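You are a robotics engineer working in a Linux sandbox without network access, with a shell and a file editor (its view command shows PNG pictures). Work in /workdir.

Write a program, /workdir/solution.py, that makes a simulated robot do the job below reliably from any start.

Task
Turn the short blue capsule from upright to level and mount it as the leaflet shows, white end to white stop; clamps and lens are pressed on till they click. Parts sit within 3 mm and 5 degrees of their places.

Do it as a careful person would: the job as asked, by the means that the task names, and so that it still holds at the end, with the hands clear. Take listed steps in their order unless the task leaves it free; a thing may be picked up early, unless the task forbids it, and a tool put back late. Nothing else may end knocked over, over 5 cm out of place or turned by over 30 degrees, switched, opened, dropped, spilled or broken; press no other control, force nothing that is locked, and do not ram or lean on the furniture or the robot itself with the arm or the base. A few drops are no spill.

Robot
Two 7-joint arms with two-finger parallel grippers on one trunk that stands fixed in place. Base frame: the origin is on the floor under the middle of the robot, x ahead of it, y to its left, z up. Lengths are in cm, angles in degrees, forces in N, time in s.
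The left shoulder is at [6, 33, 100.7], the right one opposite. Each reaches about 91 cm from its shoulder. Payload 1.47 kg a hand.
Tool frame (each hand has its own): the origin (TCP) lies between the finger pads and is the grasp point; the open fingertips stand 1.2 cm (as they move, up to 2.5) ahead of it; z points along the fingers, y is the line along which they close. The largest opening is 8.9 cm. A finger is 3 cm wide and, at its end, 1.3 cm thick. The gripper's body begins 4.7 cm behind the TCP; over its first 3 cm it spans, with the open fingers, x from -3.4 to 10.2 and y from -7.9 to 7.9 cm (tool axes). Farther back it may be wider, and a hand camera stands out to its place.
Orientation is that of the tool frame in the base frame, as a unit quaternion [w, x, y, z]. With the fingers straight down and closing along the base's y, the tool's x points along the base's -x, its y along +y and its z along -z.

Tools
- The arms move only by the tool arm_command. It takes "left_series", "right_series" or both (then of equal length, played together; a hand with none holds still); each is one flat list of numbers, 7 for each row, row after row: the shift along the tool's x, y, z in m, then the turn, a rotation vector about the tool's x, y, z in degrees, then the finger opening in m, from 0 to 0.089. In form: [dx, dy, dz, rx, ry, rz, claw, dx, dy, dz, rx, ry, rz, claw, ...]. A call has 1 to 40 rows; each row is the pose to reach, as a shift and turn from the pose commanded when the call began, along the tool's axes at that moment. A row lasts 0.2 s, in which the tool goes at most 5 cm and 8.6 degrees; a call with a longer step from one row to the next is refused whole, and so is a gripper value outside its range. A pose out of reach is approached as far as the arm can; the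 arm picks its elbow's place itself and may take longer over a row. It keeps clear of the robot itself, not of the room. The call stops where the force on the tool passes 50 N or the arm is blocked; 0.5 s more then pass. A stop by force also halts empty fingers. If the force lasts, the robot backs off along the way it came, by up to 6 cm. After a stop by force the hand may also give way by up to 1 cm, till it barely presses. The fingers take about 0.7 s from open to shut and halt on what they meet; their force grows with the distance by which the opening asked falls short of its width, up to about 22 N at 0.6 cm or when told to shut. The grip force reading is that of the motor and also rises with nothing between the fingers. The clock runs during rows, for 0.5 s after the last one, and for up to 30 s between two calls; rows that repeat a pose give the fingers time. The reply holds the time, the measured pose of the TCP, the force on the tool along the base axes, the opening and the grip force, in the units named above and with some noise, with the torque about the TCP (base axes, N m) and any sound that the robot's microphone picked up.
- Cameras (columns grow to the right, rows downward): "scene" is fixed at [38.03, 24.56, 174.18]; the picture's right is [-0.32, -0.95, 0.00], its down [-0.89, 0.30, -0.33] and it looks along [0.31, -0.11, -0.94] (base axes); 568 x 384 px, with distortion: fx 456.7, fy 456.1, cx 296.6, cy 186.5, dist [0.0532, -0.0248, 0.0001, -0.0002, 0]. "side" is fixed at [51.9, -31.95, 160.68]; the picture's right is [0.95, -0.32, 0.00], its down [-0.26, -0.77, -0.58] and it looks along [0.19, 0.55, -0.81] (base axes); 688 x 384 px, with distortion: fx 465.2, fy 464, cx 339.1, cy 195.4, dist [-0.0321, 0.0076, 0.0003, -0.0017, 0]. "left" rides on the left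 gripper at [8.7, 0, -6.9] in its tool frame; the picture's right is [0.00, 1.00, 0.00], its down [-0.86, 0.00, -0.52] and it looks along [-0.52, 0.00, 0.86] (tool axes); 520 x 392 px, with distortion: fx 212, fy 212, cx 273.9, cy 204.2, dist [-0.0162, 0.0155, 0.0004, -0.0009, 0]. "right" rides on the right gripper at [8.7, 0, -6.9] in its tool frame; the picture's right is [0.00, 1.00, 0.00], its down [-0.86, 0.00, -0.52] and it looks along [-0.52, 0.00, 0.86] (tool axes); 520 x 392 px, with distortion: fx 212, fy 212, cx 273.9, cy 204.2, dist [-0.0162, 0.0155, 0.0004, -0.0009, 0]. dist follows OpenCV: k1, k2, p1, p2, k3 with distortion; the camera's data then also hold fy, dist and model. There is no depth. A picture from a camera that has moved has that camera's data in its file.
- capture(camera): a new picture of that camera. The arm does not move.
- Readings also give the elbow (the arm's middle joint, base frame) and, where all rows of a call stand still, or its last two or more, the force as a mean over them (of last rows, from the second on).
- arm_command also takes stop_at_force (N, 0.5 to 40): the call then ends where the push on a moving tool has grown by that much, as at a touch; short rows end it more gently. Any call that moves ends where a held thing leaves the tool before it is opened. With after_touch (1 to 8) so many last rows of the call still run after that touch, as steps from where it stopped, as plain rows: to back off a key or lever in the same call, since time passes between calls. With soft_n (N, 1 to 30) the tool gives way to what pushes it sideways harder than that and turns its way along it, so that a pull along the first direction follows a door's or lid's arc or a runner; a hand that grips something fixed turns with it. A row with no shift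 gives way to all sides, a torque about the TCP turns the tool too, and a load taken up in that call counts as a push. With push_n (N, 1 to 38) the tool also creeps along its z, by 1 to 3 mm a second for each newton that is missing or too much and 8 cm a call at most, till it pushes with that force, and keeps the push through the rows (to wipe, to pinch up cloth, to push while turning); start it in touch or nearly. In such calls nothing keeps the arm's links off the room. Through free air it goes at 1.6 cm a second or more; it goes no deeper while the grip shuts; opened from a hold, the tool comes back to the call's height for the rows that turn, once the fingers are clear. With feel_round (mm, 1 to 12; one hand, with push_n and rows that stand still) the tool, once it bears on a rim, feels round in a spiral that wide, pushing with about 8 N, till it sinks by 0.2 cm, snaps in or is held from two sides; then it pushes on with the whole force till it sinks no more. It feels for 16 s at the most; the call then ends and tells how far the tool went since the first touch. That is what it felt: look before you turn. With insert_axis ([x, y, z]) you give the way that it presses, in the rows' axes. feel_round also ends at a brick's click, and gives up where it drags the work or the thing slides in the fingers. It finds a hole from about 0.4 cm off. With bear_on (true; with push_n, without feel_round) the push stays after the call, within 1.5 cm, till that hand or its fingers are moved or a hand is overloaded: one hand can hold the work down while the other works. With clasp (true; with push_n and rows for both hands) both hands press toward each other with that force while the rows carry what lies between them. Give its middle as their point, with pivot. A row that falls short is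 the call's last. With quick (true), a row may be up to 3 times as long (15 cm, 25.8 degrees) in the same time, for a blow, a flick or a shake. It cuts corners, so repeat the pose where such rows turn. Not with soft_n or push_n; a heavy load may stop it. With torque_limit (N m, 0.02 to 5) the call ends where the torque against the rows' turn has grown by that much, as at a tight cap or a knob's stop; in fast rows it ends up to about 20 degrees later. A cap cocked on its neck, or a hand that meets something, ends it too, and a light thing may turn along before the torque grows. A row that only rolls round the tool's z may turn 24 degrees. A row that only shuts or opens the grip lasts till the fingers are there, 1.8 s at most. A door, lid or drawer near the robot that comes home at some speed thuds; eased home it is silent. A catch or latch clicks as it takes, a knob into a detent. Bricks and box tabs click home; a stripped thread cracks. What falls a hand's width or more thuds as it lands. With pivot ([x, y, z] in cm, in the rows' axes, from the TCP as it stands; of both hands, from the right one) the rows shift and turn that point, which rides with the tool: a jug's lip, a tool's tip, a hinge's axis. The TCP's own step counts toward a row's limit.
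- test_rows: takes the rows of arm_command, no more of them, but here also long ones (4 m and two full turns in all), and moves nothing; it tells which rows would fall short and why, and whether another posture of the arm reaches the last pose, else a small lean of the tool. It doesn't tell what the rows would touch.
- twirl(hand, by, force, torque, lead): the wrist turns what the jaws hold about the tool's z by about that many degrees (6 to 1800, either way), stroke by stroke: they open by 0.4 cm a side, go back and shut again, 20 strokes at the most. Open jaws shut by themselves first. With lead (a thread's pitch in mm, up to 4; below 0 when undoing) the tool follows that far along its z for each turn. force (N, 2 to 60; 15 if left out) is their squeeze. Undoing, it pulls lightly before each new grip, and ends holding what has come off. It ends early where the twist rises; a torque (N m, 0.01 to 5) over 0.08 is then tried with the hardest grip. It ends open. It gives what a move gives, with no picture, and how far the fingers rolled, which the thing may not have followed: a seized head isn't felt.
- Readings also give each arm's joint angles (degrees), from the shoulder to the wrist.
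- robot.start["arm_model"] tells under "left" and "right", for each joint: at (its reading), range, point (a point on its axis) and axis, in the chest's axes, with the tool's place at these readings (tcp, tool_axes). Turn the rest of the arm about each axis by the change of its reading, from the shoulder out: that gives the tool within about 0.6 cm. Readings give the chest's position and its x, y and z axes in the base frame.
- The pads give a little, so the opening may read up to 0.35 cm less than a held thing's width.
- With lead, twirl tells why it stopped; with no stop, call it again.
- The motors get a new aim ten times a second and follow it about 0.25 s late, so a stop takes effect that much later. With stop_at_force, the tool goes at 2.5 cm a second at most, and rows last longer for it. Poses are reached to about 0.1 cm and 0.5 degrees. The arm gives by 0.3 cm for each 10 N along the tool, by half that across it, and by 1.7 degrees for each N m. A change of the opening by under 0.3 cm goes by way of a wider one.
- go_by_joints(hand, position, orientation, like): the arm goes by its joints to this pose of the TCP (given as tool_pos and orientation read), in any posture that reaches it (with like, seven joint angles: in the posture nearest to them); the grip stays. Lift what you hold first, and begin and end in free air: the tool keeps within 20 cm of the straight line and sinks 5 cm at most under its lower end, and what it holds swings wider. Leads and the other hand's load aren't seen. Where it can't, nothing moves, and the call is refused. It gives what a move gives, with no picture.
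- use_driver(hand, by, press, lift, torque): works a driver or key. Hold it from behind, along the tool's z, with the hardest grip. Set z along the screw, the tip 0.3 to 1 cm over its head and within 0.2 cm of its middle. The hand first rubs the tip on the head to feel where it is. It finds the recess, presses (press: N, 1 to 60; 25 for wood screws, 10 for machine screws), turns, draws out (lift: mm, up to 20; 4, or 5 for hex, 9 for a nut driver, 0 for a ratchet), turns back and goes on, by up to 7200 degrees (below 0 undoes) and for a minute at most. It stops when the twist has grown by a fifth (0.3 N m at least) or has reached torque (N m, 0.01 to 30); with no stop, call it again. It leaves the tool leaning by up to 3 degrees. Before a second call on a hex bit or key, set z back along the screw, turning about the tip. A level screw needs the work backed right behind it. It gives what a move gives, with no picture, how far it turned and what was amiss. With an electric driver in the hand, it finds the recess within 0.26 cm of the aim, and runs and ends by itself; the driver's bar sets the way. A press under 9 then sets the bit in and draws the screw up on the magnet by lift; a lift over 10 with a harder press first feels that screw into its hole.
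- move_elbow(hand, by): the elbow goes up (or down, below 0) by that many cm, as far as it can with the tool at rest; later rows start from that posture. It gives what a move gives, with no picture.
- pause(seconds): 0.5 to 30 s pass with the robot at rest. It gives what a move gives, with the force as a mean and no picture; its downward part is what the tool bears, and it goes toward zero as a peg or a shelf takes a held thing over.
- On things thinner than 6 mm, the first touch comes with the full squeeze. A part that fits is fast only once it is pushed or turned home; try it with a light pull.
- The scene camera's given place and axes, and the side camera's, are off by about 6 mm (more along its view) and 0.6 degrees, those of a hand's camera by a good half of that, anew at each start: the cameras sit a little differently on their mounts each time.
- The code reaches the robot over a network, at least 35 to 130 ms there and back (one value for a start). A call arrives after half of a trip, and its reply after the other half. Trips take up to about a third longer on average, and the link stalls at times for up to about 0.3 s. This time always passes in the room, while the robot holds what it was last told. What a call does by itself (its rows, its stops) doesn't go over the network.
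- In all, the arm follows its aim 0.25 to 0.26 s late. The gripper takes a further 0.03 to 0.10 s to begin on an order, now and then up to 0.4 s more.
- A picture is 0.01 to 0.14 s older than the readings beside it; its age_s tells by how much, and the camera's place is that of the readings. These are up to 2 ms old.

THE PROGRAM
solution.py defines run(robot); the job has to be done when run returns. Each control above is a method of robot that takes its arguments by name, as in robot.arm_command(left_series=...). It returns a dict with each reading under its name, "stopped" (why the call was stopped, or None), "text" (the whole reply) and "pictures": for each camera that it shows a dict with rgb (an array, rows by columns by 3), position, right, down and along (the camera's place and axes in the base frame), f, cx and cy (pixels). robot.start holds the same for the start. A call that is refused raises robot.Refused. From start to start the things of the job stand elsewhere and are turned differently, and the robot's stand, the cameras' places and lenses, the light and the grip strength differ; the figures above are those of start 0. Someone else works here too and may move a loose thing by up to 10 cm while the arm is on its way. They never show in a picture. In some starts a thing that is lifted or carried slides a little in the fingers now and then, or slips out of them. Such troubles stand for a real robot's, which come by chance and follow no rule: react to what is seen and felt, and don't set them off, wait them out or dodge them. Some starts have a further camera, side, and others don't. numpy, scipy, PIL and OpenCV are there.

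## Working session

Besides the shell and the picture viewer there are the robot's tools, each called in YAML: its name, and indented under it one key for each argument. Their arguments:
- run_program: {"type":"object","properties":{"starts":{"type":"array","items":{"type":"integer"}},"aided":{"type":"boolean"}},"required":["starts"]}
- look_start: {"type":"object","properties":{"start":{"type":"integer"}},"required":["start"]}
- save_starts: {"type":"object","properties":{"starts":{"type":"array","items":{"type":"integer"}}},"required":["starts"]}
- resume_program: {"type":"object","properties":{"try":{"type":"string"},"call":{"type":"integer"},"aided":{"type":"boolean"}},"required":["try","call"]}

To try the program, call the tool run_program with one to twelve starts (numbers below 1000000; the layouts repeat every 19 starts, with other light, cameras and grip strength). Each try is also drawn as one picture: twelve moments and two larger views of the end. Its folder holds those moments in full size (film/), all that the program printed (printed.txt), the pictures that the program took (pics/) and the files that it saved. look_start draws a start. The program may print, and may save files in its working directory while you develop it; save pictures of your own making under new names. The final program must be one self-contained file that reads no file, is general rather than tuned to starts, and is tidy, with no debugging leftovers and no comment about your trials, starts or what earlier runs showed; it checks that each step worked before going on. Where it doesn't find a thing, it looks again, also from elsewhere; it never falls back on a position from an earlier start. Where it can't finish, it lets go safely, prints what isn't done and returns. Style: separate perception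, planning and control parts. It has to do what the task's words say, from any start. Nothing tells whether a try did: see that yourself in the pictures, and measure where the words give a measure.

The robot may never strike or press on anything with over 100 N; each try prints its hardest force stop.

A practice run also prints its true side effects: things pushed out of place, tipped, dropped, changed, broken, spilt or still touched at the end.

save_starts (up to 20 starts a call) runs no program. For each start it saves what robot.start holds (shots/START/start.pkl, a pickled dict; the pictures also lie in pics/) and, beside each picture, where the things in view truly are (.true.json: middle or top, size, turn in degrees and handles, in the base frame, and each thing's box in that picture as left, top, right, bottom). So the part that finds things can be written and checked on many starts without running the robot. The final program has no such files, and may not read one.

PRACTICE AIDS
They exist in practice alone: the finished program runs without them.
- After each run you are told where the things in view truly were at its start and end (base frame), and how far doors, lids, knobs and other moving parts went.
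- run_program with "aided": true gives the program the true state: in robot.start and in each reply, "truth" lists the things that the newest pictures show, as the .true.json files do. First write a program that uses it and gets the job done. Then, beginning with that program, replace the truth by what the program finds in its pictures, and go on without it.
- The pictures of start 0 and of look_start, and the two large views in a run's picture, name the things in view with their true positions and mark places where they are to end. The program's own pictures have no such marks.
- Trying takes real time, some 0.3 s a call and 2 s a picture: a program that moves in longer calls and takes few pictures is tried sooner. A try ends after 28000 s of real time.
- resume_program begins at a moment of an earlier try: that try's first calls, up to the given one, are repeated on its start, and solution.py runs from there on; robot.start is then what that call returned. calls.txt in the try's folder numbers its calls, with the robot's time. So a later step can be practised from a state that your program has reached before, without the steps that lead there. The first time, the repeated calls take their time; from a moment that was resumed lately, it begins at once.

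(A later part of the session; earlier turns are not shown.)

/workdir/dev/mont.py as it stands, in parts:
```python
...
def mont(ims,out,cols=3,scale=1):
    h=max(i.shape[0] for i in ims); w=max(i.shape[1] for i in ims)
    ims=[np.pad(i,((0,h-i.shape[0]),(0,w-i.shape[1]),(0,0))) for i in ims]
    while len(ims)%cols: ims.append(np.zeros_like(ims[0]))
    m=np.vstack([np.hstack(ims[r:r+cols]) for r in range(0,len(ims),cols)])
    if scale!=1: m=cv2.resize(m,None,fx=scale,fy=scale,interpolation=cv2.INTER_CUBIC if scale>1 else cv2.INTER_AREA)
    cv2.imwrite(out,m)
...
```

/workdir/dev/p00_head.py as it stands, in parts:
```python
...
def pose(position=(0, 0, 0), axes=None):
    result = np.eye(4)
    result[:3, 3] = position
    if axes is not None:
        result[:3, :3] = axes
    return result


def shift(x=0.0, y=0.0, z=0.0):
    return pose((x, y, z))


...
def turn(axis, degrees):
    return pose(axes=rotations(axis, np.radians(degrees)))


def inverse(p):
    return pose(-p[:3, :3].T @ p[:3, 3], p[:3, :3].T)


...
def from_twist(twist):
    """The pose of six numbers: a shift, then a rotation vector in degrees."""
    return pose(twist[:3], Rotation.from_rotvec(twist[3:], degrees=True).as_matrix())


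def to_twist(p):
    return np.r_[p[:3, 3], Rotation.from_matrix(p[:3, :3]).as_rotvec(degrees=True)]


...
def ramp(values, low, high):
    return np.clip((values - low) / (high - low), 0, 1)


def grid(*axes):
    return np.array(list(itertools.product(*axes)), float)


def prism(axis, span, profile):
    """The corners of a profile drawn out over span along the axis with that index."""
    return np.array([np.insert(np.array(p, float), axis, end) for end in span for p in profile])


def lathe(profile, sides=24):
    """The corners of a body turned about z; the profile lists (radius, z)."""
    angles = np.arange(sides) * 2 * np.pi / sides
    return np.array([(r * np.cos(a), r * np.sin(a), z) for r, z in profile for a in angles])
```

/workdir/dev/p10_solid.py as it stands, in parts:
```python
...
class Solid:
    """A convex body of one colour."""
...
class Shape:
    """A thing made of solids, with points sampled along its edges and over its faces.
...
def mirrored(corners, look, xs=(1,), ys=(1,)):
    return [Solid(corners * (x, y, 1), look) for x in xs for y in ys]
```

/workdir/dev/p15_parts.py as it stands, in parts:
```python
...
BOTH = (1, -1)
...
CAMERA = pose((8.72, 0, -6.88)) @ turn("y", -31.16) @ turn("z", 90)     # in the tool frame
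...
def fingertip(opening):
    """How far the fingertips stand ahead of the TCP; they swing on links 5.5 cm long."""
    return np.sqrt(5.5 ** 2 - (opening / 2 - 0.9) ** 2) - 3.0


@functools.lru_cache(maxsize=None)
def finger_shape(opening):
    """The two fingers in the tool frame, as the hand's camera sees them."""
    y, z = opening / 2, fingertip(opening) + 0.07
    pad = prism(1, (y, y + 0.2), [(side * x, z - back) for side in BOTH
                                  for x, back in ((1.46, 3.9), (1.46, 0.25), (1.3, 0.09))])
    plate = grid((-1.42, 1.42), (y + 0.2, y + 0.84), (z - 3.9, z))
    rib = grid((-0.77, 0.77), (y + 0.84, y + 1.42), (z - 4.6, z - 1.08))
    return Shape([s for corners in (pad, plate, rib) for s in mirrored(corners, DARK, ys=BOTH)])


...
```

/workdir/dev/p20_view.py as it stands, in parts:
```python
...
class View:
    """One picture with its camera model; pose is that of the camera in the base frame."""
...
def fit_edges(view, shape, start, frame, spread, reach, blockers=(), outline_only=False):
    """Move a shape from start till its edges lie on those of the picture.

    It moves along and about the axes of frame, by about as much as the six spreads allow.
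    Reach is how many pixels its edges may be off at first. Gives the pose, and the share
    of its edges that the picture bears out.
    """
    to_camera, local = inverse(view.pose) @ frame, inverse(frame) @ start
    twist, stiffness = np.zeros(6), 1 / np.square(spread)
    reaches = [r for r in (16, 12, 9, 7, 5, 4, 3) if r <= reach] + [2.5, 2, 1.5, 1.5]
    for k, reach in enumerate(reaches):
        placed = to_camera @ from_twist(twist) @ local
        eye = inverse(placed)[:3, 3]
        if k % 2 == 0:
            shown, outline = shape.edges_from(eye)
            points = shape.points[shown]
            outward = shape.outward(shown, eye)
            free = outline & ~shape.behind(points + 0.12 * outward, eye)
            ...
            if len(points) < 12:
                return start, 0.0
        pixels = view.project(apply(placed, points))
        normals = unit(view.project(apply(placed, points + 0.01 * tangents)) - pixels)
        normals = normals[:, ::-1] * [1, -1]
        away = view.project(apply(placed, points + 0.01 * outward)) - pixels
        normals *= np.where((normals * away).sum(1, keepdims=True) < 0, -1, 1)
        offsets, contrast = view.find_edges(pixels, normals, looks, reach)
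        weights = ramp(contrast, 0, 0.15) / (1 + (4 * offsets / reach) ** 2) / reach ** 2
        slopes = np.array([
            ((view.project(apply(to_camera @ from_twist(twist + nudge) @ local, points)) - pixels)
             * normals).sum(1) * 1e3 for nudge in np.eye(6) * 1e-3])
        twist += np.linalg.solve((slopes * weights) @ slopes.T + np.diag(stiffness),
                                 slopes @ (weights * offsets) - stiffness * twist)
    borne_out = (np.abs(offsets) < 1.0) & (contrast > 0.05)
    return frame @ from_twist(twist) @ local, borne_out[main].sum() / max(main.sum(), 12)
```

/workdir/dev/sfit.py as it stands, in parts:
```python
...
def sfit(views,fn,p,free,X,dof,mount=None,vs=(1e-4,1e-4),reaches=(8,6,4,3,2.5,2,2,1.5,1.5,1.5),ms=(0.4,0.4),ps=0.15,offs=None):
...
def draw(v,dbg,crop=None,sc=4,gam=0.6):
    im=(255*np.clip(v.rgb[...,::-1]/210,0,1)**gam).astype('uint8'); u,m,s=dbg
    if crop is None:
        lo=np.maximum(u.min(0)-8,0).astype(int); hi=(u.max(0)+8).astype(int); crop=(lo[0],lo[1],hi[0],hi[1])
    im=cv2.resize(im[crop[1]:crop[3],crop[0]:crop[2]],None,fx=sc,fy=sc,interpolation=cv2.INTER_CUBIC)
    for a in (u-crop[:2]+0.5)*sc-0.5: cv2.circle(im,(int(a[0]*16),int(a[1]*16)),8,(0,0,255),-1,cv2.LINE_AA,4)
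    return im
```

View /workdir/m1.png

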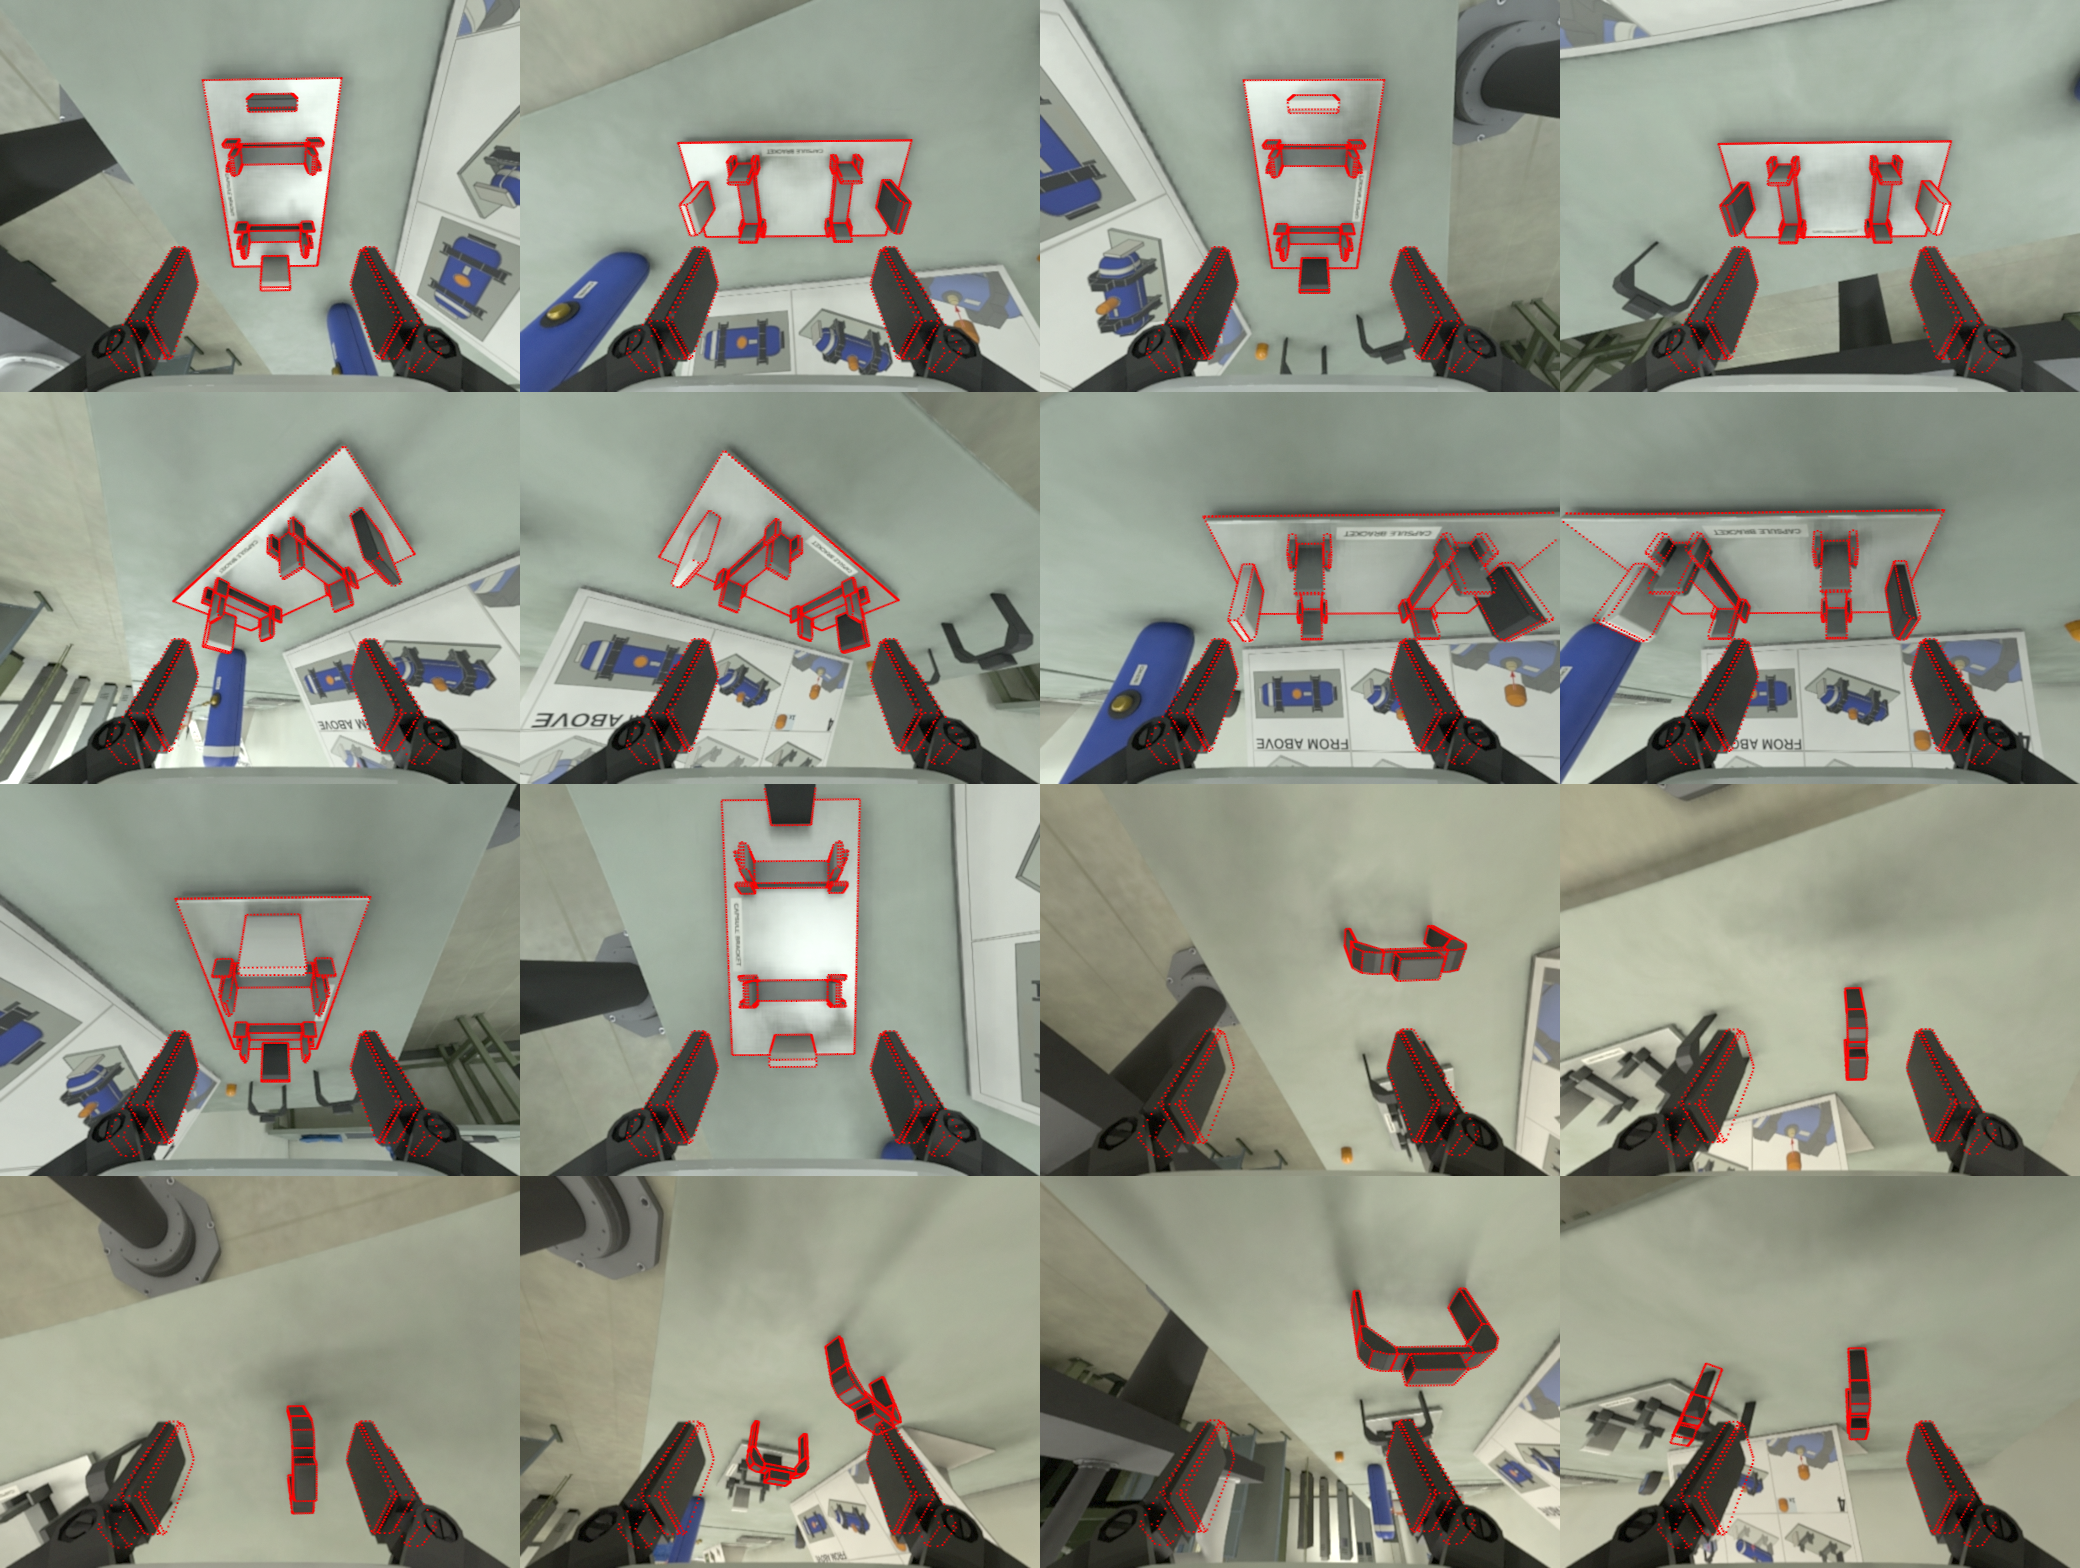

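View /workdir/m2.png

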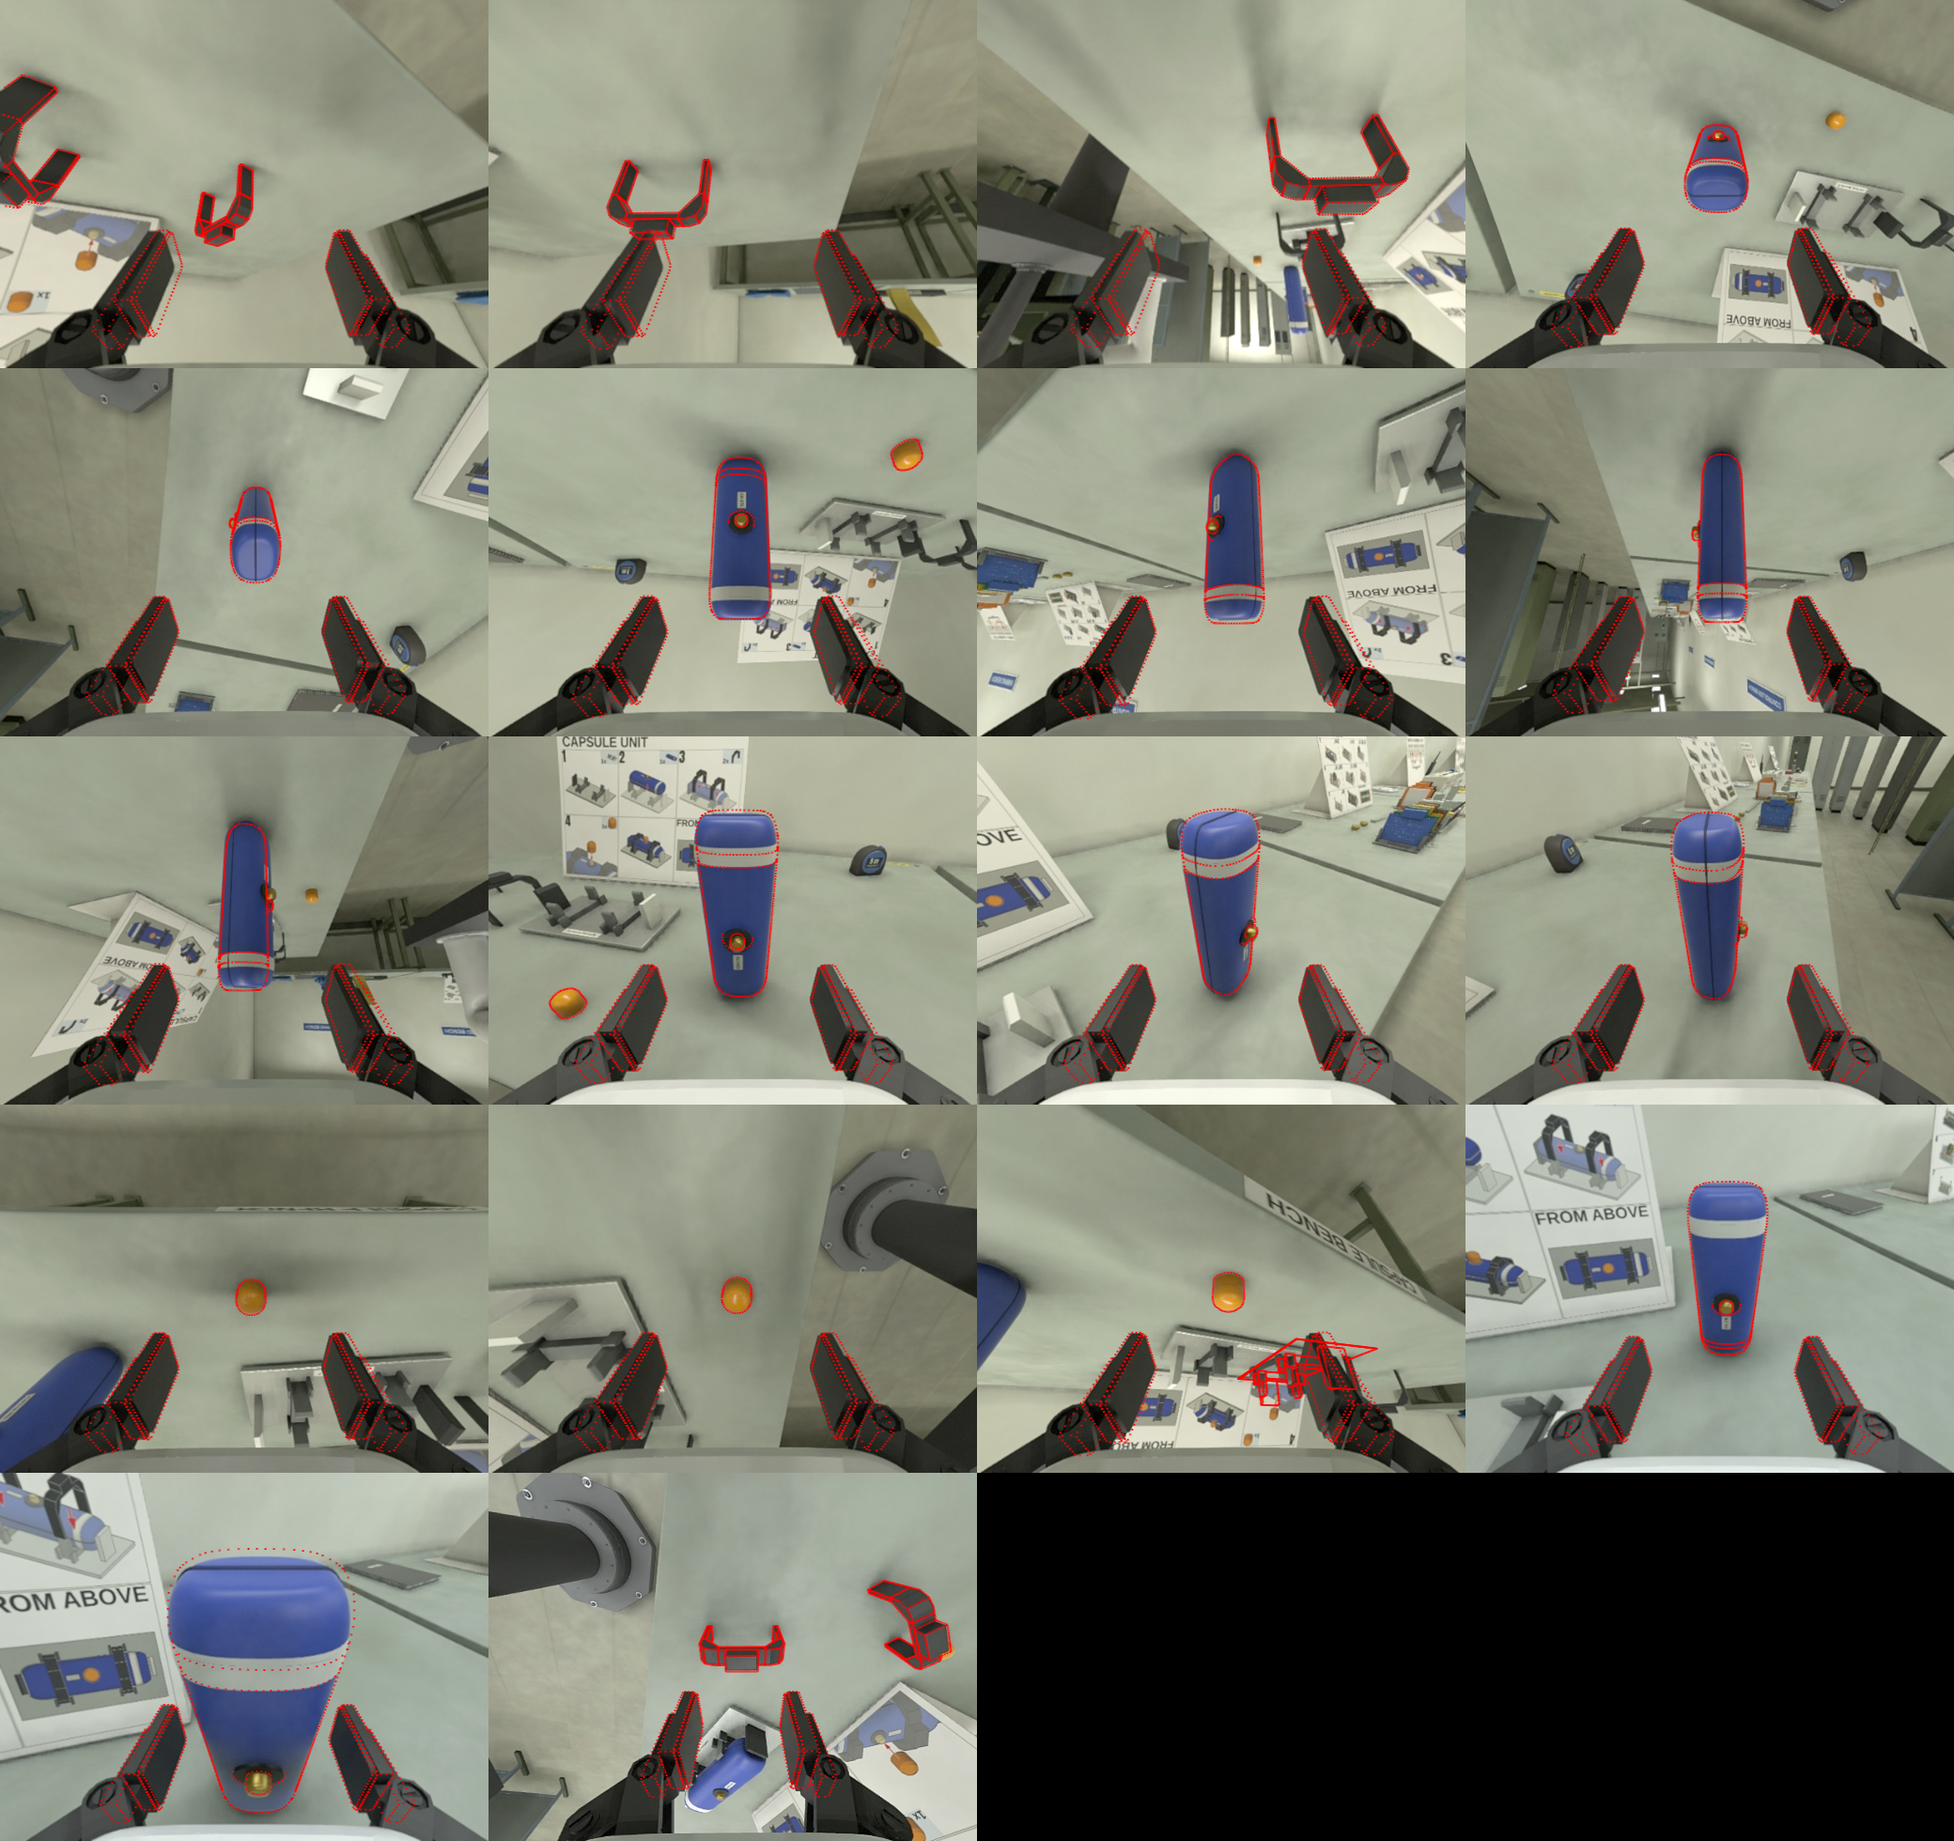

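```bash
cd /workdir/dev; python3 - <<'E'
s=open('p20_view.py').read()
s=s.replace("weights = ramp(contrast, 0, 0.15) / (1 + (4 * offsets / reach) ** 2) / reach ** 2","weights = ramp(contrast, 0, 0.15) / (1 + (3 * offsets / reach) ** 2) / reach")
s=s.replace("reaches = [r for r in (16, 12, 9, 7, 5, 4, 3) if r <= reach]","reaches = [r for r in (16, 14, 12, 10, 8, 7, 6, 5, 4, 3) if r <= reach]")
open('p20_view.py','w').write(s)
s=open('p15_parts.py').read()
s=s.replace('''    pad = prism(1, (y, y + 0.2), [(side * x, z - back) for side in BOTH
                                  for x, back in ((1.46, 3.9), (1.46, 0.25), (1.3, 0.09))])''','''    pad = prism(1, (y, y + 0.2), [(side * x, z - back) for side in BOTH
                                  for x, back in ((1.46, 3.9), (1.46, 0.25), (1.3, 0.09))])''')
s=s.replace('''@functools.lru_cache(maxsize=None)
def hand_shape(opening):
    """All of the hand that can hide things from its camera."""
    y, z = opening / 2, fingertip(opening)
    links = prism(0, (-1.9, 1.9), [(y, z - 3.4), (y + 1.6, z - 3.0), (y + 3.8, z - 6.4),
                                   (y + 3.8, -8), (max(y - 1.2, 0.1), -8)])
    return Shape(finger_shape(opening).solids + mirrored(links, DARK, ys=BOTH)
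                 + [Solid(grid((-3.6, 3.6), (-6, 6), (-9, -4.7)))], grain=5)
''','''@functools.lru_cache(maxsize=None)
def palm_shape(opening):
    """The links and the body behind the fingers, as far as they hide things from the camera."""
    y, z = opening / 2, fingertip(opening)
    links = prism(0, (-1.7, 1.7), [(y, z - 3.4), (y + 1.5, z - 3.1), (y + 3.8, z - 6.4),
                                   (y + 3.8, -8), (max(y - 1.2, 0.1), -8)])
    body = Solid(grid((-3.6, 3.6), (-6, 6), (-9, -4.7)), DARK)
    return Shape(mirrored(links, DARK, ys=BOTH) + [body], grain=5)
''')
open('p15_parts.py','w').write(s)
E
cat >> lib.py <<'E'
def calibrate(v,w,starts=True):
    tool=v.pose@inverse(CAMERA); w=round(w,1); res=[]
    for o in (grid((-.5,0,.5),(-.4,0,.4),[0]) if starts else [np.zeros(3)]):
        res.append(fit_edges(v,finger_shape(w),v.pose@pose(o)@inverse(CAMERA),v.pose,[.4]*3+[.3]*3,10,[(palm_shape(w),tool)],outline_only=True))
    p,sup=max(res,key=lambda r:r[1])
    return inverse(v.pose)@tool@inverse(p)@v.pose,sup
E
cat > t.py <<'E'
exec(open('lib.py').read())
for run,idx in(('004_start13',(2,6,11)),('005_start7',(0,1,4,9,11,14,18,20,21,22,23,24,25,26,27)),('006_start13',[0,1,8,10])):
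    L=pickle.load(open(f'../runs/{run}/log.pkl','rb'))
    for i in idx:
        l=L[i]; h=l['cam']; v=View(l['pic']); w=l['read'][h+'_gripper_width']
        M,sup=calibrate(v,w); M1,s1=calibrate(v,w,False); print(run,i,h,w,to_twist(M),round(sup,2),to_twist(M1),round(s1,2))
R=[]
for s in range(19):
    d=pickle.load(open(f'../shots/{s}/start.pkl','rb'))
    for h in HANDS:
        v=View(d['pictures'][h]); M,sup=calibrate(v,d[h+'_gripper_width']); R.append(np.r_[to_twist(M),sup])
R=np.array(R); print(R.mean(0),R.std(0),np.sort(R[:,6]))
E
python3 t.py
```

```text
004_start13 2 right 8.89 [ 0.01 -0.17 -0.25 -0.01 -0.09 -0.02] 0.88 [-0.   -0.16 -0.26  0.03 -0.04 -0.04] 0.88
004_start13 6 right 8.89 [ 0.01 -0.16 -0.25  0.03 -0.09 -0.02] 0.88 [-0.   -0.16 -0.25  0.03 -0.03 -0.03] 0.88
004_start13 11 right 8.89 [ 0.01 -0.16 -0.26  0.07 -0.09 -0.02] 0.88 [-0.   -0.17 -0.26  0.03 -0.04 -0.04] 0.88
005_start7 0 left 8.88 [ 0.45  0.04  0.32  0.06 -0.01 -0.02] 0.66 [ 0.44  0.03  0.32  0.02  0.05 -0.03] 0.66
005_start7 1 left 8.88 [ 0.46  0.04  0.32  0.06 -0.04 -0.02] 0.84 [ 0.45  0.03  0.32  0.02  0.01 -0.04] 0.84
005_start7 4 left 8.88 [ 0.49  0.07  0.28  0.01 -0.01  0.26] 0.63 [ 0.22  0.08 -0.44 -0.03 -0.   -0.01] 0.3
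005_start7 9 right 8.91 [ 0.5   0.04 -0.33  0.04  0.    0.04] 0.93 [ 0.48  0.03 -0.33  0.    0.06  0.02] 0.93
005_start7 11 right 8.91 [ 0.5   0.04 -0.33  0.04 -0.01  0.04] 0.93 [ 0.18  0.15  0.35  0.05 -0.   -0.04] 0.37
005_start7 14 right 8.91 [ 0.49  0.03 -0.33  0.03 -0.    0.02] 0.91 [ 0.27  0.12  0.16  0.01  0.04 -0.05] 0.44
005_start7 18 right 8.91 [ 0.5   0.04 -0.33  0.04 -0.02  0.04] 0.94 [ 0.48  0.03 -0.33 -0.    0.04  0.02] 0.94
005_start7 20 right 8.91 [ 0.49  0.03 -0.33  0.03  0.01  0.03] 0.83 [ 0.24  0.14  0.23  0.03 -0.   -0.02] 0.41
005_start7 21 right 8.91 [ 0.49  0.04 -0.33  0.03 -0.01  0.02] 0.94 [ 0.48  0.03 -0.33 -0.01  0.05  0.  ] 0.94
005_start7 22 right 7.04 [ 0.49  0.04 -0.35  0.04  0.04  0.05] 0.94 [ 0.47  0.03 -0.35  0.    0.1   0.03] 0.94
005_start7 23 right 5.6 [ 0.48  0.03 -0.34  0.04  0.04  0.06] 0.9 [0.24 0.11 0.43 0.02 0.12 0.06] 0.35
005_start7 24 right 3.99 [ 0.49  0.03 -0.35  0.05  0.03  0.01] 0.87 [ 0.24 -0.    0.68  0.03  0.07  0.03] 0.42
005_start7 25 right 2.2 [ 0.49  0.03 -0.36 -0.01  0.03  0.02] 0.74 [0.3  0.13 0.35 0.01 0.07 0.03] 0.37
005_start7 26 right 1.61 [ 0.47  0.01 -0.37 -0.06  0.1   0.04] 0.76 [ 0.47  0.02 -0.37 -0.02  0.1   0.04] 0.75
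005_start7 27 right 0.0 [ 0.34  0.08 -0.07  0.04  0.04 -0.02] 0.52 [ 0.34  0.06 -0.08 -0.01  0.04 -0.02] 0.5
006_start13 0 right 8.89 [ 0.01 -0.16 -0.26  0.07 -0.09 -0.02] 0.88 [ 0.   -0.16 -0.25  0.03 -0.03 -0.03] 0.88
006_start13 1 right 8.89 [ 0.01 -0.16 -0.26  0.03 -0.09 -0.03] 0.87 [-0.   -0.16 -0.26  0.03 -0.03 -0.05] 0.87
006_start13 8 right 7.51 [ 0.   -0.15 -0.25  0.07 -0.05 -0.04] 0.92 [ 0.   -0.16 -0.24  0.03 -0.05 -0.04] 0.91
006_start13 10 left 5.0 [ 0.3  -0.05  0.11  0.08  0.04  0.03] 0.98 [ 0.29 -0.06  0.11  0.04  0.1   0.02] 0.98
[ 0.09  0.08  0.05  0.06 -0.02 -0.01  0.86] [0.25 0.2  0.37 0.04 0.05 0.14 0.04] [0.71 0.77 0.78 0.82 0.83 0.83 0.83 0.83 0.84 0.85 0.85 0.85 0.85 0.86 0.86 0.86 0.86 0.86 0.87 0.87 0.87 0.87 0.88 0.88 0.88 0.88 0.88 0.89 0.89 0.89 0.89 0.89 0.9
 0.9  0.9  0.91 0.91 0.96]
```

```bash
cd /workdir/dev; cat > fit_cap.py <<'E'
exec(open('sfit.py').read())
CB=dict(a=2.78,b=2.18,n=2.7,L=8.5,b0=5.65,b1=6.6,y0=1.0,y1=0.99,y2=0.95,y3=0.87,y4=0.77,y5=0.6,z0=1.,z1=0.99,z2=0.95,z3=0.87,z4=0.77,z5=0.6,sr=0.55,sh=3.0,sc=0.13,sct=0.2,cr=1.2,chh=2.35,c0=2.1)
def cap2(p):
    g=type('P',(),p); t=np.arange(32)*np.pi/16; c=np.c_[np.cos(t),np.sin(t)]; ring=np.sign(c)*np.abs(c)**(2/g.n)*(g.a,g.b)
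    R=lambda x,y,z:[(x,u*y,v*z) for u,v in ring]
    rings=[(g.b0,g.y0,g.z0),(g.b1,g.y1,g.z1),(7.3,g.y2,g.z2),(7.9,g.y3,g.z3),(8.3,g.y4,g.z4),(g.L,g.y5,g.z5)]
    cat=lambda rs:sum((R(*r) for r in rs),[])
    return [(cat([(-x,y,z) for x,y,z in rings]+[rings[0]]),BLUE,True),(cat(rings[:2]),ANY,True),(cat(rings[1:]),BLUE,True),
      (lathe([(g.sr,g.chh),(g.sr,g.sh-g.sc),(g.sr-g.sct,g.sh)],16),ORANGE,True),(lathe([(g.cr,g.c0),(g.cr,g.chh)],20),DARK,True)]
L7=pickle.load(open('../runs/005_start7/log.pkl','rb')); L6=pickle.load(open('../runs/006_start13/log.pkl','rb'))
V=[View(l['cam'],l['pic']) for l in L7[9:18]]
X7=pickle.load(open('ca.pkl','rb'))[1]
X6=shift(66.1,-32.4,82.5)@turn('z',158)@shift(-0.4)@turn('z',180)@turn('y',-90)
V6=[View(l['cam'],l['pic']) for l in L6[0:2]]
M6=np.array([0,-.16,-.25,0,0,0]); M7=np.array([0.47,-0.03,-0.35,-0.4,0.2,0])
for v in V6: v.given=X7@inverse(X6)@v.given@from_twist(M6)@inverse(from_twist(M7))
fr=[k for k in CB if k not in('y0','z0','c0','sc','sct')]
p,X,M,O,dbg=sfit(V+V6+V6[1:],cap2,CB,fr,X7,[1,2,3],M7,vs=(0.08,0.15),reaches=(10,8,6,5,4.5,4.5,4,3,2.5,2,2,1.5,1.5,1.5),ms=(0.05,0.3),ps=0.15)
print(O)
mont([draw((V+V6)[i],dbg[i],None,s) for i,s in((10,2),(9,3),(6,3),(7,3),(8,3),(0,5))],'../m1.png',3)
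E
python3 fit_cap.py
```

```text
res [0.51  0.356 0.342 0.488 0.47  0.567 0.267 0.329 0.276 0.257 0.184 0.184]
pose [ 62.685 -22.933  82.5    13.469 -89.266  13.469]
mount [ 0.443 -0.056 -0.269 -0.508  0.187  0.153]
{'a': 2.772, 'b': 2.225, 'n': 2.651, 'L': 8.359, 'b0': 5.872, 'b1': 6.883, 'y1': 0.982, 'y2': 0.954, 'y3': 0.86, 'y4': 0.721, 'y5': 0.659, 'z1': 0.967, 'z2': 0.916, 'z3': 0.815, 'z4': 0.713, 'z5': 0.617, 'sr': 0.528, 'sh': 3.036, 'cr': 1.168, 'chh': 2.334}
[[ 0.056  0.029  0.052 -0.045  0.016 -0.02 ]
 [-0.017 -0.016 -0.046 -0.111  0.06   0.039]
 [ 0.1    0.023 -0.084  0.009  0.157  0.084]
 [ 0.018  0.017 -0.093 -0.053  0.038  0.186]
 [-0.035  0.05   0.165 -0.021 -0.073 -0.069]
 [ 0.036 -0.003 -0.17   0.085  0.018 -0.21 ]
 [-0.062 -0.059 -0.144  0.136 -0.136  0.057]
 [ 0.022 -0.017  0.141 -0.034  0.093 -0.132]
 [-0.016  0.061  0.177 -0.006  0.057 -0.069]
 [-0.117 -0.053  0.216 -0.07  -0.124 -0.004]
 [-0.027 -0.05  -0.003  0.04  -0.057  0.088]
 [-0.027 -0.05  -0.003  0.04  -0.057  0.088]]
```

View /workdir/m1.png

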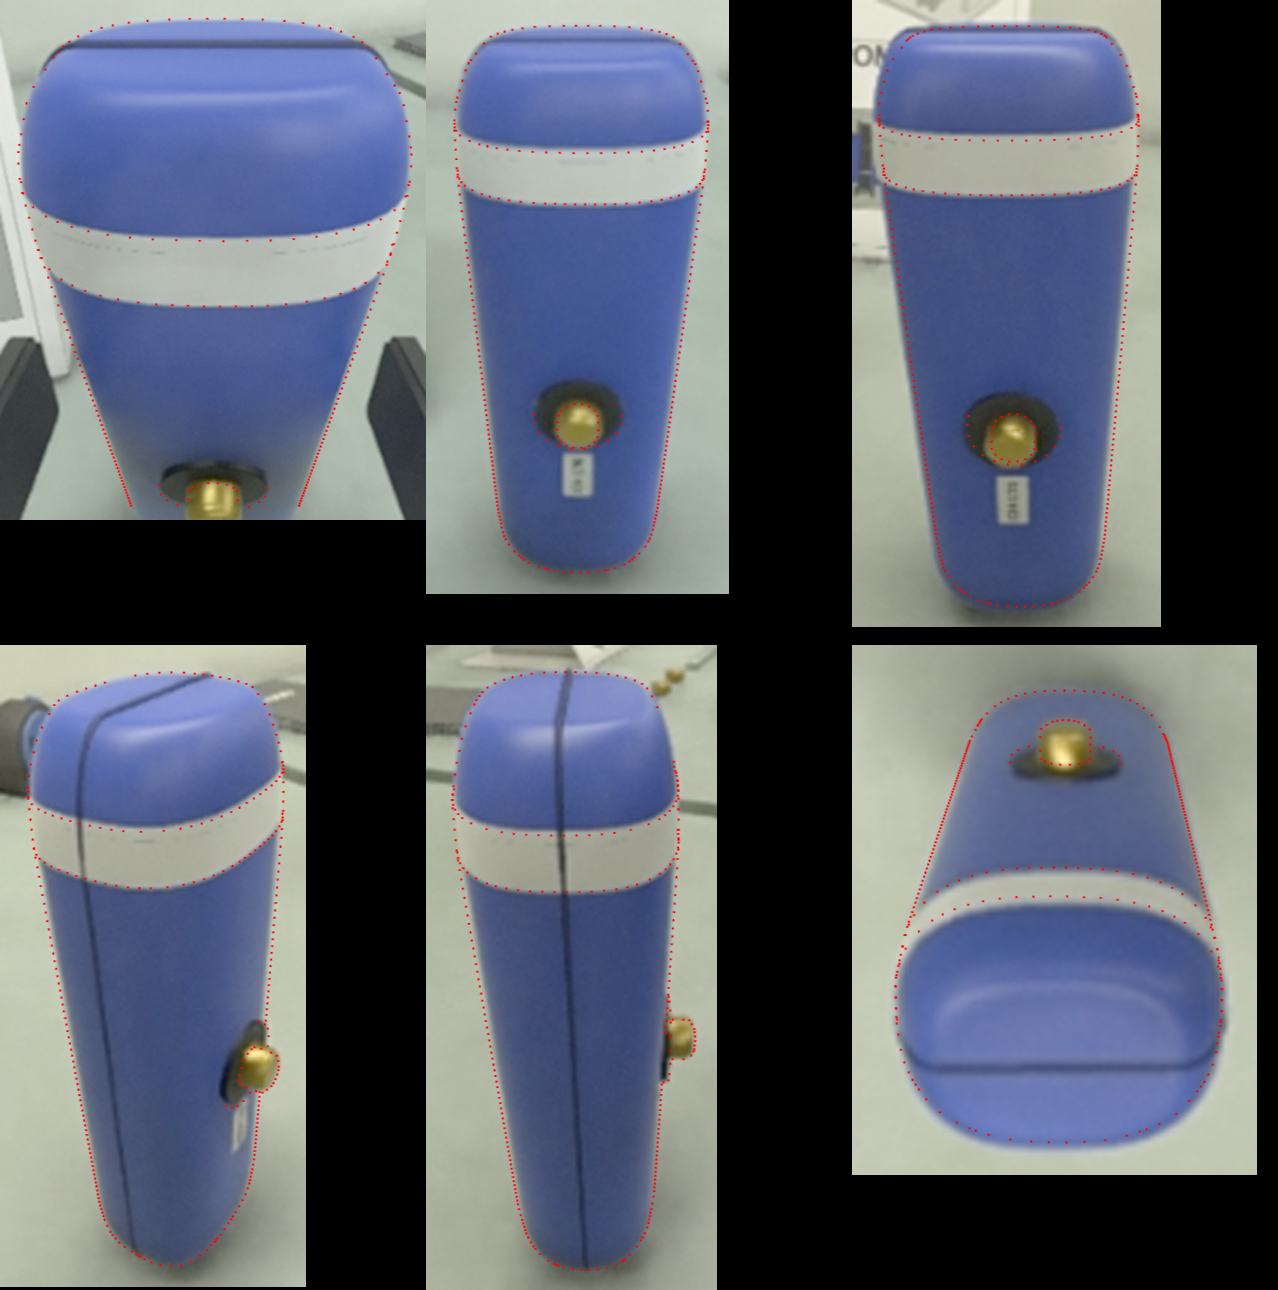

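```bash
cd /workdir/dev; sed -i 's/(7.9,g.y3,g.z3),(8.3,g.y4,g.z4),(g.L,g.y5,g.z5)/(7.9,g.y3,g.z3),(8.3,g.y4,g.z4),(8.5,g.y5,g.z5)/; s/b0=5.65,b1=6.6/b0=5.87,b1=6.88/; s/y4=0.77,y5=0.6/y4=0.74,y5=0.5/; s/z3=0.87,z4=0.77,z5=0.6/z3=0.82,z4=0.68,z5=0.42/; s/not in(.y0./not in("L","y0"/' fit_cap.py; python3 fit_cap.py | head -4
```

```text
res [0.54  0.336 0.427 0.49  0.371 0.523 0.304 0.318 0.311 0.267 0.164 0.164]
pose [ 62.672 -22.932  82.5    13.476 -89.265  13.476]
mount [ 0.444 -0.066 -0.271 -0.558  0.182  0.163]
{'a': 2.764, 'b': 2.225, 'n': 2.661, 'b0': 5.884, 'b1': 6.895, 'y1': 0.982, 'y2': 0.955, 'y3': 0.861, 'y4': 0.722, 'y5': 0.479, 'z1': 0.968, 'z2': 0.908, 'z3': 0.807, 'z4': 0.723, 'z5': 0.334, 'sr': 0.524, 'sh': 3.035, 'cr': 1.165, 'chh': 2.329}
```

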